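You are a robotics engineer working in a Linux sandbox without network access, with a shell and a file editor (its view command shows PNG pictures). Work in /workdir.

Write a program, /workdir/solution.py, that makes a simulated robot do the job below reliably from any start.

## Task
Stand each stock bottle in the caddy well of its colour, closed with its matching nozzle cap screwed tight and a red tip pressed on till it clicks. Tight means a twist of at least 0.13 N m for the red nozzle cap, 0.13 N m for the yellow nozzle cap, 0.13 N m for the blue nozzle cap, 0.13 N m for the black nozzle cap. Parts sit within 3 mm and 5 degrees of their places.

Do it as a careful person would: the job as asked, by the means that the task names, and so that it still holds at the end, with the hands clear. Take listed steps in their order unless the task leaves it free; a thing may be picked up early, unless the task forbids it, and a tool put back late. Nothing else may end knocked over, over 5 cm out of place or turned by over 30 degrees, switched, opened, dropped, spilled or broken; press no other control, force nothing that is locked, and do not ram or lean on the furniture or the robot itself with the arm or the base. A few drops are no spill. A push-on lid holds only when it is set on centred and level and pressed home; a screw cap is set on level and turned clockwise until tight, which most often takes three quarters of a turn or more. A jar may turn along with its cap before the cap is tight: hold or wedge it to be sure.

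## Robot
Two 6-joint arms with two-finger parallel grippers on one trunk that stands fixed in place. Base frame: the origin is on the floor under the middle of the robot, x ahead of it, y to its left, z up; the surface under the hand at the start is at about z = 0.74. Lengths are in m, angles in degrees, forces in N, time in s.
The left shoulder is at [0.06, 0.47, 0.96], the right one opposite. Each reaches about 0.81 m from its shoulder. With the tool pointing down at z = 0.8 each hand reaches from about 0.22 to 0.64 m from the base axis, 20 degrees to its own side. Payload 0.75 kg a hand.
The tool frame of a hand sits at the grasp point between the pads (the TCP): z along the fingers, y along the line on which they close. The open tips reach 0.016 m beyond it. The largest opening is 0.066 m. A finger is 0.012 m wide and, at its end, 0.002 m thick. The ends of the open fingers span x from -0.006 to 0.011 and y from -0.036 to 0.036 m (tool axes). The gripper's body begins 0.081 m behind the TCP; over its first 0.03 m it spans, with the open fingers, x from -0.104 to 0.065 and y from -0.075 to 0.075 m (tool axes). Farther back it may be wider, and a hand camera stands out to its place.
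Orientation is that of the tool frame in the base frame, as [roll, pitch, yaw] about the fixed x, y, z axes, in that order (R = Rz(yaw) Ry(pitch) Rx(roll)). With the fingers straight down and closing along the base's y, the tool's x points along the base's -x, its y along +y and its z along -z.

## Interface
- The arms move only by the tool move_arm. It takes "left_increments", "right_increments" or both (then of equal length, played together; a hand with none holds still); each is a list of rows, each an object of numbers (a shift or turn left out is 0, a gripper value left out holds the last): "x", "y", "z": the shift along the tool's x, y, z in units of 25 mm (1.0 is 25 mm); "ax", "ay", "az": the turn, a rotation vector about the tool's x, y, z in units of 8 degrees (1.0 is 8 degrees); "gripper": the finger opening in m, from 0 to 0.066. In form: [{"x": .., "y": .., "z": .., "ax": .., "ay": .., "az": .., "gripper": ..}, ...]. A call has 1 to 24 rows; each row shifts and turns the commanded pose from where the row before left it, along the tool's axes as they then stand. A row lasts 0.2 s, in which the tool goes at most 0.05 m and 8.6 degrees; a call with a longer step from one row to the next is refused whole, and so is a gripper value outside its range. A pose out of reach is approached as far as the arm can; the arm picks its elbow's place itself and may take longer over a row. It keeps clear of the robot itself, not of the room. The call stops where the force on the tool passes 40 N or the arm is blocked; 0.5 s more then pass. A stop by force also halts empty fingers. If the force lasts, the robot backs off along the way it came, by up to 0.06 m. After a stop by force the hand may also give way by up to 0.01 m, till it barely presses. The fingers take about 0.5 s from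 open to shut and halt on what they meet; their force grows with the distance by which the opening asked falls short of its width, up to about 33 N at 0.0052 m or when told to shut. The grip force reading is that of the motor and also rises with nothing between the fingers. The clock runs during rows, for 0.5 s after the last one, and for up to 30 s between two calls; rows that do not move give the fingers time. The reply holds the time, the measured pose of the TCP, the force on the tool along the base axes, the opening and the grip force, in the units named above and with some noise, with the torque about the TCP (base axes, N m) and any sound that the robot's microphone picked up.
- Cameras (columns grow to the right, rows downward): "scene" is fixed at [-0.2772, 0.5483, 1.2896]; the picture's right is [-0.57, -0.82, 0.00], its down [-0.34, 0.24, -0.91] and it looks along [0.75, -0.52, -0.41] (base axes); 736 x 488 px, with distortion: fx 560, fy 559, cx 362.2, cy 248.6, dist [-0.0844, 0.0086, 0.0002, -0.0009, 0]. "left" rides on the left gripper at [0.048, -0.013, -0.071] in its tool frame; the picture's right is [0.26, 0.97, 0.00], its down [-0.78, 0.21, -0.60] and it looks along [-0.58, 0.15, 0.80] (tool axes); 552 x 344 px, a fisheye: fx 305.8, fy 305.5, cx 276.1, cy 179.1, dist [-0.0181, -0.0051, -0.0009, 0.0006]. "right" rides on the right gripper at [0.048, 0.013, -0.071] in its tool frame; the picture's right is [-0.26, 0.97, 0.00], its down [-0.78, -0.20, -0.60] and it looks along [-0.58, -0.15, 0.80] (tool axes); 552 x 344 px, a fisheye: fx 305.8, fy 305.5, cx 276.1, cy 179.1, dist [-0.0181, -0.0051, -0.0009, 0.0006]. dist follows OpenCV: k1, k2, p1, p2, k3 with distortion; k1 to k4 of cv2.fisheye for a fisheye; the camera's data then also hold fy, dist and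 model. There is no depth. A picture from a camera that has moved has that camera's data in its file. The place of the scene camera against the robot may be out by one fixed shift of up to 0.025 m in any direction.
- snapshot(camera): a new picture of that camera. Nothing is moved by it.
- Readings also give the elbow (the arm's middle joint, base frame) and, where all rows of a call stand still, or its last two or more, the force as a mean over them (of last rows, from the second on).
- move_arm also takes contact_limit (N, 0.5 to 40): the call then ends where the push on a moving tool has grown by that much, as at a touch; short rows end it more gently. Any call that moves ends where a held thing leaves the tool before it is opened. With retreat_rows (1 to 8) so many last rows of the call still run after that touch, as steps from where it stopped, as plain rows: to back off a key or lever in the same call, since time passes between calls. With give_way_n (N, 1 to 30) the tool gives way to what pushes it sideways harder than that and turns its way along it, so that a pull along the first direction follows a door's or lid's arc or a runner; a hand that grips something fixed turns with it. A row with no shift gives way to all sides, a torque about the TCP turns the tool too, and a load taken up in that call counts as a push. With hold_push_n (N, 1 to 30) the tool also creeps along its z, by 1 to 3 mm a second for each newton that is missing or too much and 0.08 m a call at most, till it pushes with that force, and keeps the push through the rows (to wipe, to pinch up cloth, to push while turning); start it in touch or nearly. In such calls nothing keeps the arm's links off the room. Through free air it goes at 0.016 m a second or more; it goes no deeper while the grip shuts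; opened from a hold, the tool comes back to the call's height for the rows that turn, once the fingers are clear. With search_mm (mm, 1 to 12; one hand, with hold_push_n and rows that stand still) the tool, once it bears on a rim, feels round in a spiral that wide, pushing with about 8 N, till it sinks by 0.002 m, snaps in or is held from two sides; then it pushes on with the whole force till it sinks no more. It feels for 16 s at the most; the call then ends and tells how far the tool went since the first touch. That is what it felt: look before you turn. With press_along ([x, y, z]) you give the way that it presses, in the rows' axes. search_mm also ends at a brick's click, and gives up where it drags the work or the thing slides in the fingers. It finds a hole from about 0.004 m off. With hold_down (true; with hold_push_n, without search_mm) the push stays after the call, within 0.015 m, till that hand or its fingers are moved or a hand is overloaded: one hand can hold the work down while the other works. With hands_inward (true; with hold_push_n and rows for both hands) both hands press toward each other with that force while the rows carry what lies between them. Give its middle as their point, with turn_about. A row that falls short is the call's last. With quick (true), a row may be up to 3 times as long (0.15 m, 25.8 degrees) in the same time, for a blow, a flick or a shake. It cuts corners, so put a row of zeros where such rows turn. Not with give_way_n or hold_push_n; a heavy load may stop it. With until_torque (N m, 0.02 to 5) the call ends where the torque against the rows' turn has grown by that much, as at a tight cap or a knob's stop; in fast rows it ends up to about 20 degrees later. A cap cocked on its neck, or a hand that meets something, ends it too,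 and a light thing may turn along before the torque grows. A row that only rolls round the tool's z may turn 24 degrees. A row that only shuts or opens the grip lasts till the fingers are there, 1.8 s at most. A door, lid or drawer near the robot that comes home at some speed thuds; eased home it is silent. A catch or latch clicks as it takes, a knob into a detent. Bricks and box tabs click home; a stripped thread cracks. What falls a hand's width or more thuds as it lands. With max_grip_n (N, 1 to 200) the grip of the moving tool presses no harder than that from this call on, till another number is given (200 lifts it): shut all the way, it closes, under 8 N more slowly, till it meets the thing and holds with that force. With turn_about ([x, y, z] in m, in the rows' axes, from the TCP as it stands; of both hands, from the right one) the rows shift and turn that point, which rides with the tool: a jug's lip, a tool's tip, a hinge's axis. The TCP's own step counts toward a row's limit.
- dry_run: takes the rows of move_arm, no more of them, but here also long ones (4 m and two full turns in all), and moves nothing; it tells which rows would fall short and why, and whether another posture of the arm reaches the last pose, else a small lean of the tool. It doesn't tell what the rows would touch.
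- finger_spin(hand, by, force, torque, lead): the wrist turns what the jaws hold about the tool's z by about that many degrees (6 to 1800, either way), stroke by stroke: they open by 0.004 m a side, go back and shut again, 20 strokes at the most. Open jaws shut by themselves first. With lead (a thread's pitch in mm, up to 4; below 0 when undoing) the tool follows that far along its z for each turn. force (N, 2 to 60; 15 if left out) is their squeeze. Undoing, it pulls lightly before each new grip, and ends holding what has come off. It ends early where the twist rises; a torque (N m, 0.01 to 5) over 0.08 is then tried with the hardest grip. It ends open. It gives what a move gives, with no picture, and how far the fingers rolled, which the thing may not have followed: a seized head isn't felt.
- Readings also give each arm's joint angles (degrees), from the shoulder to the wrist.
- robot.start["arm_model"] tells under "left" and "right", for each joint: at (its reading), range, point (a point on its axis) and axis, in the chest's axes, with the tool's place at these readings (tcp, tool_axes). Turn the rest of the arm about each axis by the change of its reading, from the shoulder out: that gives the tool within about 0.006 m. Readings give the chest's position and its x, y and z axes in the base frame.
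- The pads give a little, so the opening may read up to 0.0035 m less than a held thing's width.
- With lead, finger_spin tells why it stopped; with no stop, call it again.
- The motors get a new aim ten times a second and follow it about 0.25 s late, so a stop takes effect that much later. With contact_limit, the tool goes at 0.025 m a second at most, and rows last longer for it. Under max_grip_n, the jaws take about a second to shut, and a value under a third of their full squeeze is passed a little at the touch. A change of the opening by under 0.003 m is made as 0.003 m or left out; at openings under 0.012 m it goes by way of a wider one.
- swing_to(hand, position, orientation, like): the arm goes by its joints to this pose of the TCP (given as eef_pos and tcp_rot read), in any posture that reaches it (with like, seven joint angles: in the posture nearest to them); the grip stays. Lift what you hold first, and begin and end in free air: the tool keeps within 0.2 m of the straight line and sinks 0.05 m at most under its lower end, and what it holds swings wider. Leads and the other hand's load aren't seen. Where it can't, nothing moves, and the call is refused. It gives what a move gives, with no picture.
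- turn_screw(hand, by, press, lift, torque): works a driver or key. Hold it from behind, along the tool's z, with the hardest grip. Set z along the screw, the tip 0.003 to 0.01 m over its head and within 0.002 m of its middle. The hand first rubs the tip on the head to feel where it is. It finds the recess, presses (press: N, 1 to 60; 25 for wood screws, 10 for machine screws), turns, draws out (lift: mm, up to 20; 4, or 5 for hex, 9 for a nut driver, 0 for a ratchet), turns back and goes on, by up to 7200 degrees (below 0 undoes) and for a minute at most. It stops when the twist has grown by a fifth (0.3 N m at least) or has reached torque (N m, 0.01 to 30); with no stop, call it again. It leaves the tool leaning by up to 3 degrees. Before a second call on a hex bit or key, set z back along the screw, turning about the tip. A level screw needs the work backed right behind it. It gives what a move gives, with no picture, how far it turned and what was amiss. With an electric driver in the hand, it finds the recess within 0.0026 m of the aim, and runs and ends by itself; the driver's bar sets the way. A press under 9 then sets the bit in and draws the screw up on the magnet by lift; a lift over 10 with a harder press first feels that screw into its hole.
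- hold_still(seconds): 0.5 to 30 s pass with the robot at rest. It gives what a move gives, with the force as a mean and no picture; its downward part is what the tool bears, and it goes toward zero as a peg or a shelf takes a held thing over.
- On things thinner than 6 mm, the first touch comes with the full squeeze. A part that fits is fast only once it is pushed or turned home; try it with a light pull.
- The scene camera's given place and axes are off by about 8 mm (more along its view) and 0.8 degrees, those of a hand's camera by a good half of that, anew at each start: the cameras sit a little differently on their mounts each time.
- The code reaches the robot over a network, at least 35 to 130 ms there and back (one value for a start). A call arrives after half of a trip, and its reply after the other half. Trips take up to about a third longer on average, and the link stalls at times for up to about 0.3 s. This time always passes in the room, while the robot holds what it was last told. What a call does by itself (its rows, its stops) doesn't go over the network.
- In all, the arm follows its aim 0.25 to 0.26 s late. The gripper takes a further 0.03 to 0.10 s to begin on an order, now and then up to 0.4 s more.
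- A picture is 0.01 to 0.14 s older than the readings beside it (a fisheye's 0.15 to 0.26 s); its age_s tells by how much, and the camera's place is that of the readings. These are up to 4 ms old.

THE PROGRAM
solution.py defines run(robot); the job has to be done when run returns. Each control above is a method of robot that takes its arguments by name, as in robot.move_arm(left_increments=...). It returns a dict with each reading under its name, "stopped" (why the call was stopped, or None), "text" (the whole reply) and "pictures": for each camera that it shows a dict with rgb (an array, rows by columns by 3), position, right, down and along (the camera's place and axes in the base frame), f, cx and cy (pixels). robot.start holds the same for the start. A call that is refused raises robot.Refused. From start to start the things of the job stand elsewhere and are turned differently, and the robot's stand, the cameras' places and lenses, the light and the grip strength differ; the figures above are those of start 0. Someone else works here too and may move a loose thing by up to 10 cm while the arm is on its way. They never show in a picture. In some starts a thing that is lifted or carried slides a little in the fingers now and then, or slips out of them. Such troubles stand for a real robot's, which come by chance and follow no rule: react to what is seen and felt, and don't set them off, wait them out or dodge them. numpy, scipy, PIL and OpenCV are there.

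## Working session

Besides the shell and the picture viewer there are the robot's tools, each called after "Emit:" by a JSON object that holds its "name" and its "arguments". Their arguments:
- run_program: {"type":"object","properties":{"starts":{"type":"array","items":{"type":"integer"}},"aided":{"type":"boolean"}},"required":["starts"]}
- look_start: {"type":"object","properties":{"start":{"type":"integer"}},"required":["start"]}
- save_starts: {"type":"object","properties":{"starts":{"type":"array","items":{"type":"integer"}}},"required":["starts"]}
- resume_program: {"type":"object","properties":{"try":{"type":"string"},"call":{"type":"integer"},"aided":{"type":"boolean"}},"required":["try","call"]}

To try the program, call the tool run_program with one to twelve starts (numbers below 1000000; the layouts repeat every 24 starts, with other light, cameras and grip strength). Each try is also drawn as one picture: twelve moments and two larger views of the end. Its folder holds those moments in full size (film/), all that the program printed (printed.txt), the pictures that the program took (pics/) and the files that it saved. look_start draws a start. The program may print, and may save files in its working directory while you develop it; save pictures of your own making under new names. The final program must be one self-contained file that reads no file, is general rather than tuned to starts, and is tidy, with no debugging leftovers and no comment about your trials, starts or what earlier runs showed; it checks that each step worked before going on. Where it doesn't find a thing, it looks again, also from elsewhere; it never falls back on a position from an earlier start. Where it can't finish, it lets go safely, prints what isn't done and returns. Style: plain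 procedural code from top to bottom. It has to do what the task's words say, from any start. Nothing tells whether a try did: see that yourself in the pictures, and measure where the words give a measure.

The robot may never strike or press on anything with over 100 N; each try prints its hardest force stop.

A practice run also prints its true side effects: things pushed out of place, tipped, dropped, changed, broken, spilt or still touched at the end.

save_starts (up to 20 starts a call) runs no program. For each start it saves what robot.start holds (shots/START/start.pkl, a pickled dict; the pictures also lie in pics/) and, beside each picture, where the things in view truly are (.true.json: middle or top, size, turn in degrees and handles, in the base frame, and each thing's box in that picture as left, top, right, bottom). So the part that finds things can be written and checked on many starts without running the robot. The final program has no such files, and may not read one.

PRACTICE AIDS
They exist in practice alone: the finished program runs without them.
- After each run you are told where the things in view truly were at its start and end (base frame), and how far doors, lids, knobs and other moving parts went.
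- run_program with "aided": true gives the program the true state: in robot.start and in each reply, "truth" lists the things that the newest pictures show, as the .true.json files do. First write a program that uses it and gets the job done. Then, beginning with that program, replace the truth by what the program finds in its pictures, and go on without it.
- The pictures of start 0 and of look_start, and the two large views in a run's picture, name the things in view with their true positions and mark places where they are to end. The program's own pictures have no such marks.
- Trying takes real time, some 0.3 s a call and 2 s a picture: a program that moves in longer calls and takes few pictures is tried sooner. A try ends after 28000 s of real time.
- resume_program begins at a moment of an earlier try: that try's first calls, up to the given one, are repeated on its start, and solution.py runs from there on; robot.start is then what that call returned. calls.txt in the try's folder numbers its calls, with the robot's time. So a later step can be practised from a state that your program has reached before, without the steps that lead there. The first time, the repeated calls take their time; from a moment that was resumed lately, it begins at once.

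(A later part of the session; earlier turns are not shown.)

```bash
cd /workdir; cat src/a_base.py src/b_motion.py src/c_camera.py
```

```text
import itertools

import cv2
import numpy as np
from scipy import ndimage
from scipy.spatial.transform import Rotation

DEG = np.pi / 180
EX, EY, EZ = np.eye(3)
HANDS = ("left", "right")
COLOURS = ("red", "yellow", "blue", "black")

# The arms: shoulder, upper arm, forearm, wrist to TCP.
SHOULDER = {"left": np.array([0.06, 0.47, 0.96]), "right": np.array([0.06, -0.47, 0.96])}
UPPER_ARM = np.array([0.05955, 0.0, 0.3])
FOREARM = 0.3
HAND_LENGTH = 0.1997
JOINT_LOW = np.array([-120, -100, 22, -170, -101, -170]) * DEG
JOINT_HIGH = np.array([120, 67, 160, 170, 122, 170]) * DEG
COMPLIANCE = np.array([1.33, 0.216, 0.252, 5.5, 1.55, 5.5]) * DEG
DROOP = np.array([0.0, 0.163, 0.165, 1.4, 0.65, 1.4]) * DEG
STICTION = np.array([0.24, 0.59, 0.43, 0.07, 0.1, 0.3]) * DEG
OPEN = 0.066
# How far off the six joint readings, the shoulder's place and the shift and turn of the camera's mount may be.
ERROR_SPREAD = np.r_[np.array([0.8, 0.5, 0.5, 2.5, 1.5, 2.5]) * DEG, [0.002] * 3, 0.003, 0.003, 0.005, [0.4 * DEG] * 3]

# Cross sections of a finger: along the tool's x, outward from the gap, along the tool's z.
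FINGER_END = np.array([[8.3, 0, 15.7], [8.3, 1.65, 15.7], [-1.6, 1.65, 15.7], [-1.6, 0, 15.7]]) / 1000
FINGER_ROOT = np.array([[22, 5.5, -40], [19.2, 26.7, -40], [-12.5, 26.7, -40], [-21.5, 5.5, -40]]) / 1000
FINGER_HEEL = np.array([[33, 6, -52], [31, 42, -52], [-26, 42, -80], [-30, 6, -70], [30, 42, -68]]) / 1000

TABLE_Z = 0.74
BOARD_HALF = np.array([0.32, 0.1])
BOARD_Z = 0.749
CADDY_HALF = np.array([0.152, 0.044])
CADDY_HEIGHT = 0.048
WELL_RADIUS = 0.0265
WELLS = np.array([[k * 0.075, 0.008, 0.0] for k in (-1.5, -0.5, 0.5, 1.5)])
MARK_OFFSET = np.array([0.0, -0.04, 0.0])

# The parts are solids of revolution: height and radius along the outline, and the height of the coloured part.
PROFILE = {"bottle": np.array([[0, 0], [0, 22], [3.5, 25.2], [118, 25.3], [140, 25.3], [145.5, 21.5], [149, 15.4], [162, 15], [162, 0]]) / 1000,
           "cap": np.array([[0, 0], [0, 18.2], [1, 19.1], [13, 19.1], [15, 16.6], [15, 6.3], [20, 6], [20, 3.8], [33.5, 2], [33.5, 0]]) / 1000,
           "tip": np.array([[0, 0], [0, 7], [1, 7], [2.5, 6.1], [16.5, 5.7], [19, 4.2], [20, 2.5], [20, 0]]) / 1000}
RADIUS = {"bottle": 0.0254, "cap": 0.0188, "tip": 0.0062}
BODY = {"bottle": 0.118, "cap": 0.015, "tip": 0.02}


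# ---------------------------------------------------------------- geometry

def unit(v):
    v = np.asarray(v, float)
    return v / (np.linalg.norm(v, axis=-1, keepdims=True) + 1e-12)


def norm(v):
    return np.linalg.norm(v, axis=-1)


def wrap(a):
    return (a + np.pi) % (2 * np.pi) - np.pi


def turn(vector):
    return Rotation.from_rotvec(vector).as_matrix()


def turn_vector(R):
    return Rotation.from_matrix(R).as_rotvec()


def about(axis, angle):
    """Rotation matrices about axis 0, 1 or 2, for one angle or an array of them."""
    angle = np.asarray(angle, float)
    i, j = (axis + 1) % 3, (axis + 2) % 3
    R = np.zeros(angle.shape + (3, 3))
    R[..., axis, axis] = 1
    R[..., i, i] = R[..., j, j] = np.cos(angle)
    R[..., j, i] = np.sin(angle)
    R[..., i, j] = -R[..., j, i]
    return R


def turn_onto(a, b):
    """The least rotation that takes direction a to direction b."""
    axis = np.cross(a, b)
    if norm(axis) < 1e-9:
        axis = np.cross(a, EX if abs(a[0]) < 0.9 else EY) * 1e-9
    return turn(unit(axis * 1e6) * np.arctan2(norm(axis), np.dot(a, b)))


def angle_between(a, b):
    return np.arccos(np.clip(np.sum(unit(a) * unit(b), -1), -1, 1))


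def tool_axes(heading, lean, spin):
    """Tool pointing down, then leant towards the heading and spun about itself (degrees)."""
    return about(2, np.multiply(heading, DEG)) @ about(1, np.pi - np.multiply(lean, DEG)) @ about(2, np.multiply(spin, DEG))


# ---------------------------------------------------------------- kinematics

def chain(base, q):
    """Elbow, wrist, TCP, tool axes and the six joint axes for joint angles q (any leading shape)."""
    q = np.asarray(q, float)
    waist = about(2, q[..., 0])
    upper = waist @ about(1, q[..., 1])
    fore = upper @ about(1, q[..., 2])
    rolled = fore @ about(2, q[..., 3])
    R = rolled @ about(1, q[..., 4]) @ about(2, q[..., 5])
    elbow = base + upper @ UPPER_ARM
    wrist = elbow + fore[..., 2] * FOREARM
    axes = np.stack([waist[..., 2], waist[..., 1], waist[..., 1], fore[..., 2], rolled[..., 1], R[..., 2]], -2)
    return elbow, wrist, wrist + R[..., 2] * HAND_LENGTH, R, axes


def forward(base, q):
    return chain(base, q)[2:4]


def inverse(base, p, R, near=None):
    """Joint angles for a tool pose, NaN out of reach; the wrist posture nearest to near, else the plain one."""
    w = p - R[..., 2] * HAND_LENGTH - base
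    length, offset = norm(UPPER_ARM), np.arctan2(UPPER_ARM[0], UPPER_ARM[2])
    c = (norm(w) ** 2 - length ** 2 - FOREARM ** 2) / (2 * length * FOREARM)
    bend = np.arccos(np.where(np.abs(c) < 1, c, np.nan))
    rise = np.arctan2(norm(w[..., :2]), w[..., 2]) - np.arctan2(FOREARM * np.sin(bend), length + FOREARM * np.cos(bend))
    waist = np.arctan2(w[..., 1], w[..., 0])
    M = np.swapaxes(about(2, waist) @ about(1, rise + bend), -1, -2) @ R
    roll = np.arctan2(M[..., 1, 2], M[..., 0, 2])
    pitch = np.arccos(np.clip(M[..., 2, 2], -1, 1))
    total = np.arctan2(M[..., 1, 0] - M[..., 0, 1], M[..., 0, 0] + M[..., 1, 1])
    a = np.stack([waist, rise - offset, bend + offset, roll, pitch, wrap(total - roll)], -1)
    b = np.stack([waist, rise - offset, bend + offset, wrap(roll + np.pi), -pitch, wrap(total - roll + np.pi)], -1)
    if near is None:
        first = np.abs(a[..., 3]) <= np.pi / 2
    else:
        first = np.abs(a - near).sum(-1) <= np.abs(b - near).sum(-1)
    return np.where(first[..., None], a, b)


def joint_twists(base, q, origin):
    """How the point origin moves and turns with each joint: a 6 by 6 matrix, a column a joint."""
    elbow, wrist, _, _, axes = chain(base, q)
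    points = np.array([base, base, elbow, wrist, wrist, wrist])
    return np.hstack([np.cross(axes, origin - points), axes]).T


def sag(q):
    """By how much each joint gives under the arm's own weight."""
    elbow, wrist, tcp, R, axes = chain(np.zeros(3), q)
    masses = [(1, 0.79, 0.68 * elbow), (2, 0.32, elbow + 0.35 * (wrist - elbow)),
              (3, 0.53, elbow + 0.87 * (wrist - elbow)), (5, 0.6, tcp + R @ [-0.008, 0, -0.11])]
    points = [np.zeros(3), np.zeros(3), elbow, wrist, wrist, wrist]
    return DROOP * [sum(axes[j] @ np.cross(at - points[j], -9.81 * kg * EZ) for last, kg, at in masses if j <= last)
                         for j in range(6)]


def joint_signs(hand):
    return np.array([-1, 1, 1, -1, 1, -1] if hand == "left" else [1] * 6)


def read_pose(reply, hand):
    return np.array(reply[hand + "_eef_pos"], float), Rotation.from_euler("xyz", reply[hand + "_tcp_rot"], degrees=True).as_matrix()


def read_joints(reply, hand):
    """The joint angles that belong to the pose as read, which has more digits than the angles have."""
    coarse = np.array(reply[hand + "_joint angles"])[[0, 1, 3, 4, 5, 6]] * joint_signs(hand) * DEG
    p, R = read_pose(reply, hand)
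    q = coarse.copy()
    for _ in range(2):
        at, axes = forward(SHOULDER[hand], q)
        J = joint_twists(SHOULDER[hand], q, at) * np.array([5, 5, 5, 1, 1, 1])[:, None]
        miss = np.r_[(p - at) * 5, turn_vector(R @ axes.T)]
        q += np.linalg.solve(J.T @ J + 0.02 * np.eye(6), J.T @ miss + 0.02 * (coarse - q))
    return q


def other_hand(hand):
    return HANDS[1 - HANDS.index(hand)]


# ---------------------------------------------------------------- moving

DEAD_ZONE = np.array([0.03, 0.03, 0.04, 0.12, 0.1, 0.3]) * DEG
FINGER_BALLS = np.array([[-0.6, 0.8, 14.7, 1], [7.3, 0.8, 14.7, 1], [-0.8, 2.8, 8, 2.4], [7.5, 2.8, 8, 2.4], [-2.5, 5, 0, 3.8], [9, 5, 0, 3.8],
                         [-4, 7.5, -10, 5.5], [10.5, 7.5, -10, 5.5], [-6, 11, -22, 8], [12.5, 11, -22, 8],
                         [-8, 16, -38, 12], [15, 16, -38, 12], [-10, 22, -60, 18], [15, 22, -60, 18]]) / 1000
job = {}
world = {}
things = []
arms = {hand: dict(base=SHOULDER[hand], offsets=np.zeros(6), mount=np.zeros(6), balance=np.float32([0.95, 1, 1.08]),
                   slack=np.zeros(6), pressing=None, held=None, grip=None, lifted=False) for hand in HANDS}


def require(condition, complaint):
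    if not condition:
        raise RuntimeError(complaint)


def take_in(reply):
    """Keeps the readings of a reply, and moves held parts along with their hands."""
    job["reply"] = reply
    job["heard"] = job.get("heard", "") + str(reply.get("heard", ""))
    for hand, arm in arms.items():
        arm["read"], arm["width"] = read_joints(reply, hand), reply[hand + "_opening"]
        if arm["held"]:
            p, R = tool_pose(hand)
            put(arm["held"], p + R @ arm["grip"][0], R @ arm["grip"][1])
    return reply


def put(thing, p, axis):
    """Notes where a part is, and with it the parts that are fixed on it."""
    thing["p"], thing["axis"] = p, axis
    for rider, height in thing["riders"]:
        put(rider, p + height * axis, axis)


def joints(hand):
    return arms[hand]["read"] + arms[hand]["offsets"]


def tool_pose(hand):
    return forward(arms[hand]["base"], joints(hand))


def rows_through(poses):
    """The rows that lead from pose to pose; a step too long for one row is split."""
    rows = []
    for (p, R), (to, axes) in zip(poses, poses[1:]):
        spin = turn_vector(R.T @ axes)
        count = int(max(norm(to - p) / 0.048, norm(spin) / (8.4 * DEG))) + 1
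        for k in range(count):
            shift = (to - p) @ R @ turn(spin * k / count)
            rows.append(dict(zip(("x", "y", "z", "ax", "ay", "az"), (np.r_[shift / 0.025, spin / (8 * DEG)] / count).tolist())))
    return rows


def send(hand, rows, **options):
    """Plays rows in calls of allowed length; ends at the first call that is stopped."""
    for first in range(0, len(rows), 24):
        reply = take_in(job["robot"].move_arm(**{hand + "_increments": rows[first:first + 24]}, **options))
        if reply["stopped"]:
            break
    return reply


def follow(hand, path, lead=1.0, touching=False, **options):
    """Runs through joint angles, a row each, aiming ahead by what the joints lose to weight and stiction.

    In free air the way starts from the readings; after a call that ends touching, from where that call aimed.
    """
    arm = arms[hand]
    require(np.isfinite(path).all(), f"the {hand} arm does not reach far enough")
    last, slack = joints(hand) if arm["pressing"] is None else arm["pressing"], arm["slack"]
    aims = [last - arm["offsets"] - sag(last) + slack]
    for q in path:
        moving = np.abs(q - last) > DEAD_ZONE
        slack = np.where(moving, np.sign(q - last) * STICTION, slack)
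        last = np.where(moving, q, last)
        aims.append(last - arm["offsets"] - sag(last) + arm["slack"] + lead * (slack - arm["slack"]))
    reply = send(hand, rows_through(list(zip(*forward(SHOULDER[hand], aims)))), **options)
    if reply["stopped"]:
        arm.update(pressing=None, slack=np.zeros(6))
    elif touching:
        arm.update(pressing=last, slack=slack)
    else:
        arm.update(pressing=None, slack=np.clip(aims[-1] + sag(last) - arm["read"], -STICTION, STICTION))
    return reply


def press(hand, steps, **options):
    """Runs through tool poses, each with a force that the soft joints are to exert there."""
    base, path, q = arms[hand]["base"], [], joints(hand)
    for p, R, force in steps:
        q = inverse(base, p, R, q)
        path.append(q + COMPLIANCE * (force @ joint_twists(base, q, p)[:3]))
    return follow(hand, path, touching=True, **options)


def paced(hand, path, speed):
    """A dense joint path thinned to one point a row, gentle at both ends; speed 1 is near a row's limit."""
    require(np.isfinite(path).all(), f"the {hand} arm does not reach far enough")
    path = np.vstack([joints(hand), path])
    p, R = forward(arms[hand]["base"], path)
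    spin = np.arccos(np.clip((np.einsum("nij,nij->n", R[1:], R[:-1]) - 1) / 2, -1, 1))
    steps = np.max([norm(np.diff(p, axis=0)) / 0.035, spin / (7 * DEG), np.abs(np.diff(path, axis=0)).max(1) / (12 * DEG)], 0)
    way = np.r_[0, np.cumsum(steps + 1e-9)]
    count = int(np.ceil(way[-1] / speed))
    shares = np.ones(count) if count < 3 else np.r_[0.4, np.ones(count), 0.6, 0.25]
    marks = np.cumsum(shares) / shares.sum() * way[-1]
    return np.stack([np.interp(marks, way, path[:, j]) for j in range(6)], 1)


def straight_path(hand, start, p, R, count=12):
    """Joint angles along the straight line from the joint angles start to a tool pose."""
    base = arms[hand]["base"]
    p0, R0 = forward(base, start)
    spin, path = turn_vector(R @ R0.T), [start]
    for share in np.arange(1, count + 1) / count:
        path.append(inverse(base, p0 + share * (p - p0), turn(share * spin) @ R0, path[-1]))
    return np.array(path[1:])


def glide(hand, p, R, speed=0.5, **options):
    return follow(hand, paced(hand, straight_path(hand, joints(hand), p, R), speed), **options)


def settle(hand, p, R, within=0.0008, tries=3):
    """Corrects the tool's pose until the readings agree with it."""
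    for _ in range(tries):
        at, axes = tool_pose(hand)
        if norm(at - p) < within and norm(turn_vector(axes @ R.T)) < within * 15:
            return True
        q = inverse(arms[hand]["base"], p, R, joints(hand))
        follow(hand, np.vstack([paced(hand, [q], 0.5), q]), lead=0.85)
    return norm(tool_pose(hand)[0] - p) < 2 * within


def set_fingers(hand, width, **options):
    return send(hand, [{"gripper": float(width)}], **options)


def hand_balls(width):
    """Balls that fill the hand, in the tool's frame: rows of centre and radius."""
    balls = [[0.049, y, -0.074, 0.017] for y in (-0.013, 0.013)] + [[0.04, 0, -0.092, 0.018]]
    balls += [[x, y, -0.092, 0.016] for x in (-0.016, 0.02) for y in (-0.06, -0.03, 0, 0.03, 0.06)]
    balls += [[-0.085, y, -0.12, 0.027] for y in (-0.008, 0.008)] + [[-0.05, 0, -0.125, 0.028]]
    balls += [[0, 0, -0.122, 0.034], [0, 0, -0.16, 0.034], [0, 0, -0.2, 0.036]]
    for side in (1, -1):
        for x, out, z, radius in FINGER_BALLS:
            balls.append([x, side * (width / 2 + out), z, radius])
    return np.array(balls)


def arm_balls(hand, q, width):
    """Centres and radii of balls that fill hand, forearm and upper arm."""
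    base = arms[hand]["base"]
    elbow, wrist, p, R, _ = chain(base, q)
    balls = hand_balls(width)
    limbs = [wrist + share * (elbow - wrist) for share in np.linspace(0.15, 1, 7)] + [base + share * (elbow - base) for share in (0.2, 0.4, 0.6, 0.8)]
    centres = np.concatenate([p[..., None, :] + balls[:, :3] @ np.swapaxes(R, -1, -2), np.stack(limbs, -2)], -2)
    return centres, np.r_[balls[:, 3], [0.036] * 6, [0.05] * 5]


# ---------------------------------------------------------------- pictures

def take_shot(hand):
    take_in(job["robot"].hold_still(seconds=0.5))
    return make_shot(hand, job["robot"].snapshot(camera=hand)["pictures"][hand])


def make_shot(hand, picture):
    p, R = forward(SHOULDER[hand], arms[hand]["read"])
    axes = np.array([picture["right"], picture["down"], picture["along"]], float).T
    shot = dict(hand=hand, reads={name: arms[name]["read"] for name in HANDS}, width=arms[hand]["width"],
                given=((picture["position"] - p) @ R, R.T @ axes), dist=np.array(picture["dist"], float),
                focus=np.array([picture["f"], picture["fy"]]), middle=np.array([picture["cx"], picture["cy"]]),
                image=cv2.GaussianBlur(np.asarray(picture["rgb"], np.float32), (0, 0), 0.7))
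    place_camera(shot)
    return shot


def mount(shot):
    """The shot as seen from the tool's frame."""
    arm = arms[shot["hand"]]
    return dict(shot, at=shot["given"][0] + arm["mount"][:3], axes=turn(arm["mount"][3:]) @ shot["given"][1])


def place_camera(shot):
    arm, local = arms[shot["hand"]], mount(shot)
    p, R = shot["tool"] = forward(arm["base"], shot["reads"][shot["hand"]] + arm["offsets"])
    shot["at"], shot["axes"] = p + R @ local["at"], R @ local["axes"]


def project(shot, points):
    seen = (points - shot["at"]) @ shot["axes"]
    off = np.hypot(seen[..., 0], seen[..., 1]) + 1e-12
    angle = np.arctan2(off, seen[..., 2])
    square, k = np.minimum(angle, 1.4) ** 2, shot["dist"]
    bent = angle * (1 + square * (k[0] + square * (k[1] + square * (k[2] + square * k[3]))))
    return shot["middle"] + shot["focus"] * seen[..., :2] * (bent / off)[..., None]


def pixel_slopes(shot, points):
    """Pixels of the points, and how they move with the points."""
    pixels = project(shot, points + np.vstack([np.zeros(3), np.eye(3) * 1e-4])[:, None])
    return pixels[0], np.moveaxis(pixels[1:] - pixels[0], 0, -1) * 1e4


def sample(image, pixels):
    """The image at the pixels, zero outside it."""
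    count = pixels.size // 2
    flat = np.zeros((count // 256 + 1, 256, 2), np.float32)
    flat.reshape(-1, 2)[:count] = pixels.reshape(-1, 2)
    values = cv2.remap(image, flat, None, cv2.INTER_LINEAR)
    return values.reshape((-1,) + image.shape[2:])[:count].reshape(pixels.shape[:-1] + image.shape[2:])


def blot(mask, shot, corners, margin=2):
    """Takes the convex body with these corners out of the mask."""
    points = (corners[:, None] + np.linspace(0, 1, 7)[:, None, None, None] * (corners - corners[:, None])).reshape(-1, 3) \
        if len(corners) <= 16 else corners
    points = points[unit(points - shot["at"]) @ shot["axes"][:, 2] > 0.1]
    if len(points) > 2:
        hull = cv2.convexHull(np.round(project(shot, points)).astype(np.int32))
        cv2.fillConvexPoly(mask, hull, 0)
        cv2.polylines(mask, [hull], True, 0, 2 * margin + 1)


def finger_points(points, side, width):
    return points * [1, side, 1] + [0, side * width / 2 + 0.0003, 0]


def clear_view(shot):
    """A mask of the pixels that neither the own fingers nor the other arm cover."""
    mask = np.ones(shot["image"].shape[:2], np.float32)
    local = mount(shot)
    for side in (1, -1):
        for near, far in ((0, 0.25), (0.25, 0.5), (0.5, 0.75), (0.75, 1.0)):
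            slices = [FINGER_END + share * (FINGER_ROOT - FINGER_END) for share in (near, far)]
            blot(mask, local, finger_points(np.vstack(slices), side, shot["width"]), 3)
        blot(mask, local, finger_points(np.vstack([FINGER_ROOT, FINGER_HEEL]), side, shot["width"]), 3)
    other = other_hand(shot["hand"])
    centres, radii = arm_balls(other, shot["reads"][other] + arms[other]["offsets"], OPEN)
    distance = norm(centres - shot["at"])
    ahead = (centres - shot["at"]) @ shot["axes"][:, 2] > 0.2 * distance
    for (u, v), size in zip(project(shot, centres[ahead]), ((radii + 0.006) / distance)[ahead]):
        cv2.circle(mask, (int(u), int(v)), int(1.15 * size * shot["focus"][0]), 0, -1)
    return mask


def ramp(value, low, high):
    return np.clip((value - low) / (high - low), 0, 1).astype(np.float32)


def colour_maps(shot):
    """For each colour, how much each pixel looks like it."""
    image = shot["image"] * arms[shot["hand"]]["balance"] + 6
    red, green, blue = np.moveaxis(image, 2, 0) / image.max(2)
    light = image.max(2) / np.percentile(image.max(2)[shot["clear"] > 0], 75)
    redness, yellowness = np.maximum(red - green, 0), green - blue
    return dict(red=ramp(redness - 1.5 * np.abs(yellowness), 0.08, 0.4),
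                yellow=ramp(yellowness - 0.6 * redness, 0.17, 0.3),
                blue=ramp(-yellowness - redness, 0.08, 0.3),
                black=ramp(np.log(light), np.log(0.7), np.log(0.24)) * ramp(np.abs(yellowness), 0.22, 0.12) * ramp(redness, 0.4, 0.25),
                wood=np.maximum(ramp(red - blue, 0.08, 0.16) * ramp(redness, 0.55, 0.45), ramp(shot["image"][..., 1], 225, 245)),
                light=light)


def prepare(shot):
    place_camera(shot)
    shot["clear"] = clear_view(shot)
    shot["maps"] = colour_maps(shot)
    return shot


def line_points(a, b, spacing):
    count = max(2, int(norm(b - a) / spacing))
    return a + (np.arange(count)[:, None] + 0.5) / count * (b - a), np.tile(unit(b - a), (count, 1))


def ring_directions(count):
    angles = np.arange(count) * 2 * np.pi / count
    return np.stack([np.cos(angles), np.sin(angles), 0 * angles], 1)


def edge_misses(shot, points, along, outward, reach, origin, inside, clear=None, lenient=0.0, depth=0.0):
    """Seeks the edge across each outline point, up to reach pixels off.

    The map inside is to fall across the edge, or from depth pixels within it; lenient is the weight of an edge where it does not.
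    Gives how the misses change as the outline shifts and turns about origin, the misses and their weights;
    a point that is hidden has the weight -1.
    """
    pixels, slopes = pixel_slopes(shot, points)
    tangent = unit(np.einsum("nij,nj->ni", slopes, along))
    normal = tangent[:, ::-1] * [-1, 1]
    across = np.einsum("ni,nij->nj", normal, slopes)
    sign = np.where(np.sum(across * outward, 1) < 0, -1, 1)[:, None]
    normal, across = normal * sign, across * sign
    steps = np.arange(-reach - 2, reach + 2.01, 0.5)
    probes = pixels[:, None] + normal[:, None] * steps[:, None]
    profile = sample(shot["image"], probes + np.array([-1.2, 0, 1.2])[:, None, None, None] * tangent[:, None]).mean(0)
    strength = norm(profile[:, 2:] - profile[:, :-2])[:, 2:-2]
    free = sample(shot["clear"] if clear is None else clear, probes) > 0.99
    free = free[:, :-6] & free[:, 6:] & free[:, 3:-3]
    values, deeper = sample(inside, probes), sample(inside, probes - depth * normal[:, None])
    fits = np.maximum(ramp(values[:, :-6] - values[:, 6:], 0.0, 0.15), 0.8 * ramp(deeper[:, :-6] - values[:, 6:], 0.0, 0.15))
    fits = np.maximum(fits, np.reshape(lenient, (-1, 1)))
    steps = steps[3:-3]
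    merit = np.sqrt(strength) * fits * free * np.exp(-0.5 * (steps / reach) ** 2)
    merit[:, 1:-1] *= (strength[:, 1:-1] >= strength[:, 2:]) & (strength[:, 1:-1] >= strength[:, :-2])
    best, index = merit[:, 1:-1].argmax(1) + 1, np.arange(len(points))
    before, peak, after = (strength[index, best + k] for k in (-1, 0, 1))
    miss = steps[best] + 0.25 * np.clip((before - after) / (before - 2 * peak + after - 1e-9), -2, 2)
    weight = ramp(peak, 2, 8) * fits[index, best] * (merit[index, best] > 0)
    return np.hstack([across, np.cross(points - origin, across)]), miss, np.where(free[:, len(steps) // 2], weight, -1)


def robust_step(J, miss, weight, spread, wanted, reach):
    """The change that best removes the misses, drawn toward wanted within spread; stray misses count little."""
    change = np.zeros(J.shape[1])
    for k in range(6):
        scale = max(0.6, reach * 0.7 * 0.65 ** k)
        weights = 0.3 * np.maximum(weight, 0) / (1 + ((miss - J @ change) / scale) ** 2) ** 2 / min(scale, 1.5) ** 2
        change = np.linalg.solve(J.T @ (J * weights[:, None]) + np.diag(spread ** -2.0), J.T @ (miss * weights) + wanted / spread ** 2)
    return change
```

```bash
cd /workdir; cat src/d_calib.py src/e_things.py
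```

```text
# ---------------------------------------------------------------- the fixtures, and the arms' own errors

def box_corners(pose, low, high):
    return pose[0] + np.array(list(itertools.product(*zip(low, high)))) @ pose[1].T


def caddy_corners():
    return box_corners(world["caddy"], [*-CADDY_HALF, -CADDY_HEIGHT], [*CADDY_HALF, 0])


def rectangle_outline(half):
    """Points, tangents and outward directions round a rectangle."""
    corners = np.array([[i * half[0], j * half[1], 0] for i, j in ((1, -1), (1, 1), (-1, 1), (-1, -1), (1, -1))])
    points, along = map(np.vstack, zip(*[line_points(a, b, 0.01) for a, b in zip(corners, corners[1:])]))
    return points, along, np.cross(along, EZ)


def caddy_misses(shot, reach, origin, clear=None):
    p, R = world["caddy"]
    outward = np.tile(ring_directions(28), (4, 1))
    rims = np.repeat(WELLS, 28, 0) + WELL_RADIUS * outward, np.cross(EZ, outward), outward
    points, along, outward = (np.vstack(pair) @ R.T for pair in zip(rims, rectangle_outline(CADDY_HALF)))
    lenient = np.arange(len(points)) >= 4 * 28
    return edge_misses(shot, p + points, along, outward, reach, origin, -shot["maps"]["light"], clear, lenient)


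def board_misses(shot, reach, origin):
    p, R = world["board"]
    points, along, outward = (part @ R.T for part in rectangle_outline(BOARD_HALF))
    clear = shot["clear"].copy()
    blot(clear, shot, caddy_corners(), 4)
    J, miss, weight = edge_misses(shot, p + points, along, outward, reach, origin, -shot["maps"]["light"], clear)
    return J, miss, weight * (np.sum((p + points - shot["at"]) * outward, 1) > 0)


def finger_misses(shot, reach):
    """The outline of the open fingers in a shot, against the shift and turn of the camera's mount."""
    local, parts = mount(shot), []
    for side in (1, -1):
        end, root = (finger_points(corners, side, shot["width"]) for corners in (FINGER_END, FINGER_ROOT))
        for a, b, out in ((end[1], root[1], EX), (end[3], root[3], -EX), (end[0], end[3], EZ)):
            points, along = line_points(a, a + 0.85 * (b - a), 0.002)
            parts.append((points, along, np.tile(out, (len(points), 1))))
    clear = np.ones(shot["image"].shape[:2], np.float32)
    J, miss, weight = edge_misses(local, *map(np.vstack, zip(*parts)), reach, local["at"], -shot["image"].max(2) / 255, clear)
    return -J, miss, weight


def fingers_shot(shots):
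    """The brightest of several shots for each pixel, which leaves only the fingers dark."""
    shot = dict(shots[0], image=np.max([shot["image"] for shot in shots], 0))
    arm = arms[shot["hand"]]
    for reach in (30, 24, 16, 10, 6, 3):
        arm["mount"] += robust_step(*finger_misses(shot, reach), ERROR_SPREAD[9:] * [1, 1, 1, 0.01, 0.01, 0.01], -arm["mount"], reach)
    return shot


def find_wells(shot, height):
    """Places where a dark round hole shows in wood at this height."""
    step = 0.002
    grid = np.stack(np.meshgrid(np.arange(0.24, 0.74, step), np.arange(-0.42, 0.36, step), [height], indexing="ij"), -1)[:, :, 0]
    pixels = project(shot, grid)
    light = cv2.GaussianBlur(np.log(sample(shot["maps"]["light"], pixels) + 0.05), (0, 0), 1)
    wood = sample(shot["maps"]["wood"] * shot["clear"], pixels) > 0.5
    score = np.zeros(light.shape, np.float32)
    for direction in ring_directions(16)[:, :2]:
        outer, inner = (tuple(-np.round(direction * radius / step).astype(int)) for radius in (0.032, 0.021))
        rise = np.roll(light, outer, (0, 1)) - np.roll(light, inner, (0, 1))
        score += np.clip(rise / 0.25, -1, 1) * np.roll(wood, outer, (0, 1)) * np.roll(wood, inner, (0, 1)) / 16
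    score = cv2.GaussianBlur(score, (0, 0), 2)
    return grid[(score == cv2.dilate(score, np.ones((25, 25)))) & (score > 0.55)]


def sight_caddy(shot):
    """The caddy as one shot shows it, told by its holes and colour marks: merit, pose, and which well is seen where."""
    holes = find_wells(shot, BOARD_Z + CADDY_HEIGHT)
    if len(holes) == 0:
        return 0, None, []
    R = about(2, np.arange(0, 360, 3) * DEG)
    p = holes[:, None, None] - np.einsum("aij,kj->kai", R, WELLS)

    def shown(name, places):
        pixels = project(shot, p[..., None, :] + np.einsum("aij,kj->aki", R, places))
        return (2 * sample(shot["maps"][name], pixels) - 1) * sample(shot["clear"], pixels)

    wells = p[..., None, :] + np.einsum("aij,kj->aki", R, WELLS)
    gaps = norm(wells[..., None, :] - holes)
    merit = ramp(gaps.min(-1), 0.016, 0.004).sum(-1) + 0.3 * shown("wood", WELLS).sum(-1)
    for k in (0, 2):
        marks = WELLS[k] + MARK_OFFSET + np.array([[x, y, 0] for x in (-0.008, 0.008) for y in (-0.003, 0, 0.003)])
        merit = merit + shown(COLOURS[k], marks).max(-1)
    best = np.unravel_index(merit.argmax(), merit.shape)
    seen = [(k, project(shot, holes[gap.argmin()])) for k, gap in enumerate(gaps[best]) if gap.min() < 0.014]
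    return merit[best], (p[best], R[best[2]]), seen


def table_grid(step, height):
    return np.stack(np.meshgrid(np.arange(0.18, 0.86, step), np.arange(-0.62, 0.62, step), [height], indexing="ij"), -1)[:, :, 0]


def find_board(shots):
    """The grey board is where the wood of the table ends all round."""
    step = 0.004
    grid, votes, counts = table_grid(step, BOARD_Z - 0.001), 0, 0.5
    for shot in shots:
        clear, pixels = shot["clear"].copy(), project(shot, grid)
        blot(clear, shot, caddy_corners())
        votes = votes + sample((2 * shot["maps"]["wood"] - 1) * clear, pixels)
        counts = counts + sample(clear, pixels)
    offsets = np.stack(np.meshgrid(*[np.arange(-90, 91) * step] * 2, indexing="ij"), -1)
    found = []
    for yaw in np.arange(-110, -69, 2) * DEG:
        beyond = (np.abs(offsets @ about(2, yaw)[:2, :2]) - BOARD_HALF).max(-1)
        score = cv2.filter2D(np.float32(votes / counts), -1, np.float32(np.sign(beyond) * (np.abs(beyond) < 0.025)), borderType=cv2.BORDER_CONSTANT)
        found.append((score.max(), grid.reshape(-1, 3)[score.argmax()], about(2, yaw)))
    return max(found, key=lambda entry: entry[0])[1:]


def camera_twists(shot, origin):
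    """How the camera shifts and turns about origin with each of its arm's 15 errors."""
    arm, R = arms[shot["hand"]], shot["tool"][1]
    twists = np.zeros((6, 15))
    twists[:, :6] = joint_twists(arm["base"], shot["reads"][shot["hand"]] + arm["offsets"], origin)
    twists[:3, 6:9], twists[:3, 9:12] = np.eye(3), R
    twists[:3, 12:], twists[3:, 12:] = np.cross(R.T, origin - shot["at"]).T, R
    return twists


def shifted(pose, change, origin):
    R = turn(change[3:])
    return origin + R @ (pose[0] - origin) + change[:3], R @ pose[1]


def adjust(shots, sightings, fingers, reach):
    """One step that fits the errors of both arms and the poses of caddy and board to what the shots show."""
    origin, blocks = world["caddy"][0], []

    def add(hand, arm_part, miss, weight, column=0, own=0):
        J = np.zeros((len(miss), 42))
        J[:, column:column + 6] = own
        J[:, 15 * HANDS.index(hand):][:, :15] = arm_part
        blocks.append((J, miss, weight))

    for shot, column, (J, miss, weight) in sightings(origin):
        add(shot["hand"], -J @ camera_twists(shot, origin), miss, weight, column, J)
    for shot in fingers:
        J, miss, weight = finger_misses(shot, 3)
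        add(shot["hand"], np.hstack([np.zeros((len(J), 9)), J]), miss, weight)
    errors = [np.r_[arms[hand]["offsets"], arms[hand]["base"] - SHOULDER[hand], arms[hand]["mount"]] for hand in HANDS]
    level = np.r_[0, 0, BOARD_Z + CADDY_HEIGHT - origin[2], np.cross(world["caddy"][1][:, 2], EZ)]
    spread = np.r_[ERROR_SPREAD, ERROR_SPREAD, 0.05, 0.05, 0.003, 0.05, 0.05, 0.1, 0.05, 0.05, 1e-6, 1e-6, 1e-6, 0.1]
    change = robust_step(*map(np.concatenate, zip(*blocks)), spread, np.r_[-errors[0], -errors[1], level, np.zeros(6)], reach)
    for hand, error in zip(HANDS, errors + change[:30].reshape(2, 15)):
        arms[hand].update(offsets=error[:6], base=SHOULDER[hand] + error[6:9], mount=error[9:])
    world["caddy"] = shifted(world["caddy"], change[30:36], origin)
    if "board" in world:
        world["board"] = shifted(world["board"], change[36:], origin)
    for shot in shots:
        place_camera(shot)


def well_misses(shot, seen, origin):
    p, R = world["caddy"]
    points = p + WELLS[[k for k, _ in seen]] @ R.T
    pixels, slopes = pixel_slopes(shot, points)
    J = np.concatenate([slopes, np.cross((points - origin)[:, None], slopes)], -1)
    return J.reshape(-1, 6), (np.array([pixel for _, pixel in seen]) - pixels).ravel(), np.ones(2 * len(seen))


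def balance_colours(shots):
    """Sets each camera's gains so that the board looks grey."""
    p, R = world["board"]
    points = p + (np.random.default_rng(0).uniform(-0.9, 0.9, (400, 3)) * [*BOARD_HALF, 0]) @ R.T
    for hand in HANDS:
        seen = []
        for shot in shots:
            clear, pixels = shot["clear"].copy(), project(shot, points)
            blot(clear, shot, caddy_corners())
            if shot["hand"] == hand:
                seen.append(sample(shot["image"], pixels)[sample(clear, pixels) > 0.99])
        seen = np.vstack(seen) + 1
        arms[hand]["balance"] = np.float32(1 / np.median(seen / seen[:, 1:2], 0))


def calibrate(shots):
    """Finds caddy and board, and from them the errors of the arms' readings. Tells whether the shots then agree."""
    fingers = [fingers_shot([shot for shot in shots if shot["hand"] == hand]) for hand in HANDS]
    sighted = [(shot, *sight_caddy(prepare(shot))) for shot in shots]
    sighted = [entry for entry in sighted if entry[1] > 2.4]
    if min(sum(entry[0]["hand"] == hand for entry in sighted) for hand in HANDS) < 2:
        return False
    world["caddy"] = max(sighted, key=lambda entry: entry[1])[2]
    for reach in (60, 30, 12, 5):
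        adjust(shots, lambda origin: [(shot, 30, well_misses(shot, seen, origin)) for shot, _, _, seen in sighted], fingers, reach)
    world["board"] = find_board(shots)
    balance_colours(shots)
    world["board"] = find_board([prepare(shot) for shot in shots])
    for reach in (10, 8, 6, 4, 3, 2, 2):
        adjust(shots, lambda origin: [(shot, column, misses(shot, reach, origin)) for shot in shots
                                      for column, misses in ((30, caddy_misses), (36, board_misses))], fingers, reach)
    agreement = []
    for hand in HANDS:
        _, miss, weight = map(np.concatenate, zip(*[caddy_misses(shot, 3, shot["at"]) for shot in shots if shot["hand"] == hand]))
        agreement.append(np.mean(np.abs(miss[weight > 0.5]) < 1.2))
    return min(agreement) > 0.75


# ---------------------------------------------------------------- finding the parts

def along_axis(thing, height):
    return thing["p"] + height * thing["axis"]


def middle(thing):
    return along_axis(thing, BODY[thing["kind"]] / 2)


def length(thing):
    return PROFILE[thing["kind"]][-1, 0]


def name(thing):
    return thing["colour"] + " " + thing["kind"]


def other_things(*left_out):
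    return [thing for thing in things if all(thing["number"] != entry["number"] for entry in left_out)]


def hull_points(thing, count=16):
    rings = [ring_directions(count) * radius + EZ * height for height, radius in PROFILE[thing["kind"]][1:-1]]
    return thing["p"] + np.vstack(rings) @ turn_onto(EZ, thing["axis"]).T


def beyond_edge(fixture, half, points):
    return (np.abs((points - world[fixture][0]) @ world[fixture][1])[..., :2] - half).max(-1)


def ground(points):
    return np.where(beyond_edge("board", BOARD_HALF, points) < 0, BOARD_Z, TABLE_Z)


def resting_height(kind, axis):
    """How high the middle of a part with this axis is over its lowest point."""
    height, radius = PROFILE[kind].T
    return np.max((BODY[kind] / 2 - height) * axis[2] + radius * norm(axis[:2]))


def outline(thing, eye, spacing):
    """The outline of a part as seen from eye: points, tangents, outward directions, and which bound its colour."""
    profile, a = PROFILE[thing["kind"]], thing["axis"]
    level = (eye - thing["p"]) @ a
    toward = eye - along_axis(thing, level)
    frame = np.array([unit(toward), np.cross(a, unit(toward)), a])
    view = (eye - thing["p"]) @ frame.T
    normals = unit(np.diff(profile, axis=0)) * [1, -1]
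    limits = normals[:, 0] * profile[:-1, 1] - normals[:, 1] * (level - profile[:-1, 0])
    parts = []
    for k, ((sideways, upward), (height, radius)) in enumerate(zip(normals, profile)):
        if abs(limits[k]) < sideways * view[0]:
            for angle in np.arccos(limits[k] / (sideways * view[0])) * np.array([1, -1]):
                out = np.array([np.cos(angle), np.sin(angle), 0])
                points, tangents = line_points(*[z * EZ + r * out for z, r in profile[k:k + 2]], spacing)
                parts.append((points, tangents, 0 * points + sideways * out + upward * EZ))
        if radius > 0:
            out = ring_directions(int(2 * np.pi * radius / spacing) + 6)
            below, above = (normals[j, 0] * view[0] * out[:, 0] > limits[j] for j in (k - 1, k))
            painted = thing["kind"] == "bottle" and abs(height - BODY["bottle"]) < 1e-6
            out, mean = out[above if painted else below != above], (0, 1) if painted else normals[k - 1] + normals[k]
            parts.append((height * EZ + radius * out, np.cross(EZ, out), mean[0] * out + mean[1] * EZ))
    points, tangents, outward = map(np.vstack, zip(*parts))
    rays = points[:, None] + unit(view - points)[:, None] * np.linspace(-2, 2, 20)[:, None] * RADIUS[thing["kind"]]
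    within = norm(rays[..., :2]) < np.interp(rays[..., 2], *profile[1:-1].T, left=0, right=0) - 0.0008
    shown = ~within.any(1) | ((outward[:, 2] == 1) & (outward[:, 0] == 0))
    coloured = (points[:, 2] < BODY["bottle"] + 1e-6)[shown]
    return thing["p"] + points[shown] @ frame, tangents[shown] @ frame, outward[shown] @ frame, coloured


def view_of(thing, shot):
    """The clear view of a shot, without what stands between the camera and this part."""
    clear, (p, R) = shot["clear"].copy(), world["caddy"]
    for other in other_things(thing):
        if norm(middle(other) - shot["at"]) < norm(middle(thing) - shot["at"]):
            blot(clear, shot, hull_points(other), 1)
    ends = (np.array([middle(thing), shot["at"]]) - p) @ R
    if not ((ends > [*CADDY_HALF, 0]).all(0).any() or (ends[:, :2] < -CADDY_HALF).all(0).any()):
        blot(clear, shot, caddy_corners(), 1)
    return clear


def thing_misses(thing, shot, clear, reach):
    radius, pixel = RADIUS[thing["kind"]], norm(middle(thing) - shot["at"]) / shot["focus"][0]
    points, along, outward, coloured = outline(thing, shot["at"], max(3.5 * pixel, radius / 8))
    J, miss, weight = edge_misses(shot, points, along, outward, reach, middle(thing), shot["maps"][thing["colour"]], clear,
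                                  np.where(coloured, 0.25, 0.6), radius / pixel * (0.35 if thing["kind"] == "bottle" else 0.05))
    within, without = (sample(shot["maps"][thing["colour"]], project(shot, points + share * radius * unit(outward))) for share in (-0.35, 0.3))
    sunk = (beyond_edge("caddy", CADDY_HALF, points) < 0) & ((points - world["caddy"][0]) @ world["caddy"][1][:, 2] < 0.004)
    return J, miss, np.where(sunk, -1, weight), coloured, within - without


def views_of(thing, shots, most=8):
    """The nearest shots that show some of the part, each with its clear view."""
    views = []
    for shot in sorted(shots, key=lambda shot: norm(middle(thing) - shot["at"])):
        pixels = project(shot, hull_points(thing, 8))
        if len(views) < most and sample(shot["clear"], pixels).mean() > 0.1:
            clear = view_of(thing, shot)
            if sample(clear, pixels).mean() > 0.1:
                views.append((shot, clear))
    return views


def fit(thing, views, spread, frame=np.eye(3), slack=0.005):
    """The part moved to where its outline meets the edges in the views, with how well they agree then.

    spread tells how far it may shift and turn along the axes of frame, slack how far off the edges may be at first.
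    """
    thing, total, axes = dict(thing, agreement=0, contrast=0, evidence=0, match=0), np.zeros(6), np.kron(np.eye(2), frame)
    if not views:
        return thing
    for share in (1, 0.7, 0.5, 0.3, 0.15, 0):
        reaches = [int(min(3 + share * slack * shot["focus"][0] / norm(middle(thing) - shot["at"]), 40)) for shot, _ in views]
        J, miss, weight, coloured, contrast = map(np.concatenate, zip(*[thing_misses(thing, *view, reach) for view, reach in zip(views, reaches)]))
        change = robust_step(J @ axes, miss, weight, np.array(spread), -total, max(reaches))
        total += change
        thing["p"], thing["axis"] = shifted((thing["p"], thing["axis"]), axes @ change, middle(thing))
    left, shown = miss - J @ axes @ change, weight >= 0
    met = np.clip(weight / 0.5, 0, 1) * np.exp(-0.5 * (left / 1.3) ** 2)
    thing["match"] = np.sum((weight > 0.12) & (np.abs(left) < 2)) / (shown.sum() + 5)
    thing["agreement"] = met[shown & coloured].sum() / (np.sum(shown & coloured) + 5)
    thing["contrast"] = contrast[shown & coloured].sum() / (np.sum(shown & coloured) + 5)
    thing["evidence"] = np.sum((met - 0.4 + (contrast - 0.2) * coloured)[shown])
    return thing


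def rested(thing):
    """The part laid exactly on board or table, if it stands or lies flat there."""
    kind, axis = thing["kind"], thing["axis"]
    flat = EZ if axis[2] > 0.7 else unit(unit(axis * [1, 1, 0]) - EZ * 0.05 * (kind == "tip"))
    centre = np.r_[middle(thing)[:2], ground(middle(thing)) + resting_height(kind, flat)]
    if angle_between(axis, flat) > (10 if kind == "tip" else 5) * DEG or norm(centre - middle(thing)) > 0.004:
        return thing
    return dict(thing, p=centre - flat * BODY[kind] / 2, axis=flat)


def votes(maps, points):
    """How much the points look like the colour, over the shots that show them."""
    seen = sum(sample(image, project(shot, points)) for shot, image in maps)
    return seen[..., 0] / (seen[..., 1] + 0.3)


def likely_poses(part, shots, centre, extent):
    """A few poses, well apart, in which the part would fill a patch of its colour and no more."""
    kind, radius, half, maps = part["kind"], RADIUS[part["kind"]], BODY[part["kind"]] / 2, []
    for shot in shots:
        clear = shot["clear"].copy()
        for corners in [caddy_corners()] + [hull_points(other) for other in other_things(part)]:
            blot(clear, shot, corners, 1)
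        maps.append((shot, np.dstack([shot["maps"][part["colour"]] * clear, clear])))
    grid = np.stack(np.meshgrid(*[np.arange(c - e, c + e, 0.45 * radius) for c, e in zip(centre[:2], extent)], [0.0]), -1)[:, :, 0]
    grid[..., 2] = ground(grid)
    allowed = (beyond_edge("caddy", CADDY_HALF, grid) > 0.5 * radius) & (grid[..., 0] > world["board"][0][0] - 0.21)
    ring = ring_directions(6)
    inner = np.vstack([0.55 * radius * ring[k::2] + z * half * EZ for k, z in ((0, -0.75), (1, 0), (0, 0.75))])
    outer = np.vstack([1.7 * radius * ring[k::2] + z * half * EZ for k, z in ((0, -0.5), (1, 0.5))]
                      + [0.5 * radius * ring[::2] + z * (half + 0.7 * radius) * EZ for z in (-1, 1)])
    found = []
    for tilt in {"bottle": (0, 50, 90), "cap": (0, 20, 90, 140), "tip": (0, 55, 93, 130)}[kind]:
        axes = np.sin(tilt * DEG) * ring_directions(16 if tilt else 1) + np.cos(tilt * DEG) * EZ
        places = grid + resting_height(kind, axes[0]) * EZ
        near = votes(maps, places)
        standing_out = (near - cv2.blur(near, (11, 11))) * allowed
        standing_out *= standing_out > 0.5 * cv2.dilate(standing_out, np.ones((7, 7)))
        places = places.reshape(-1, 3)[np.argsort(-standing_out.ravel())[:400]]
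        turns = np.array([turn_onto(EZ, axis).T for axis in axes])
        fills, spills = (votes(maps, places[:, None, None] + points @ turns).mean(-1) for points in (inner, outer))
        scores = (fills - 0.9 * spills).ravel()
        for _ in range(3 if tilt else 6):
            best = scores.argmax()
            place, axis = places[best // len(axes)], axes[best % len(axes)]
            found.append((scores[best], dict(part, p=place - half * axis, axis=axis)))
            scores[np.repeat(norm(places - place) < (2 if tilt else 0.8) * radius, len(axes))] = -1
    top = max(score for score, _ in found)
    return [pose for score, pose in found if score > max(0.08, 0.5 * top)]


def turned_round(thing):
    axis = thing["axis"] * [-1, -1, 1]
    return dict(thing, p=middle(thing) - axis * BODY[thing["kind"]] / 2, axis=axis)


def is_flat(thing):
    return abs(thing["axis"][2]) < 0.06 or thing["axis"][2] > 0.999


def best_fit(thing, shots, slack):
    """The best of the fits for a part as guessed, on the other side of the board's edge and, if it lies, the other way round."""
    views, lying, flat = views_of(thing, shots), abs(thing["axis"][2]) < 0.7 and thing["kind"] != "cap", is_flat(thing)
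    spread = [0.01, 0.01, 0.0005, 0.01, 0.01, 0.3] if flat else [0.01, 0.01, 0.002, 0.1, 0.1, 0.3]
    fits = [fit(thing, views, spread, slack=slack)]
    if flat and abs(beyond_edge("board", BOARD_HALF, middle(fits[0]))) < RADIUS[thing["kind"]]:
        level = middle(thing)[2] - resting_height(thing["kind"], thing["axis"])
        step = (BOARD_Z - TABLE_Z) * np.sign(BOARD_Z + TABLE_Z - 2 * level)
        fits.append(fit(dict(fits[0], p=fits[0]["p"] + step * EZ), views, spread, slack=slack))
        fits = [max(fits, key=lambda entry: entry["evidence"])]
    if lying:
        fits.append(fit(turned_round(fits[0]) if flat else dict(fits[0], p=along_axis(fits[0], BODY[thing["kind"]]), axis=-fits[0]["axis"]),
                        views, spread, slack=0.003))
    best = max(fits, key=lambda entry: entry["evidence"])
    return rested(best) if flat else best


def plausible(thing, least=0.6):
    return thing["agreement"] > least and thing["contrast"] > 0.15


def search(part, shots, centres, extent, least=0.6):
    """The part where the shots show it best within regions round these centres, or None."""
    fits = [best_fit(pose, shots, 0.6 * RADIUS[part["kind"]]) for centre in centres for pose in likely_poses(part, shots, centre, extent)]
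    found = max((entry for entry in fits if plausible(entry, least)), key=lambda entry: entry["evidence"], default=None)
    return found and best_fit(found, shots, 0.002)
```

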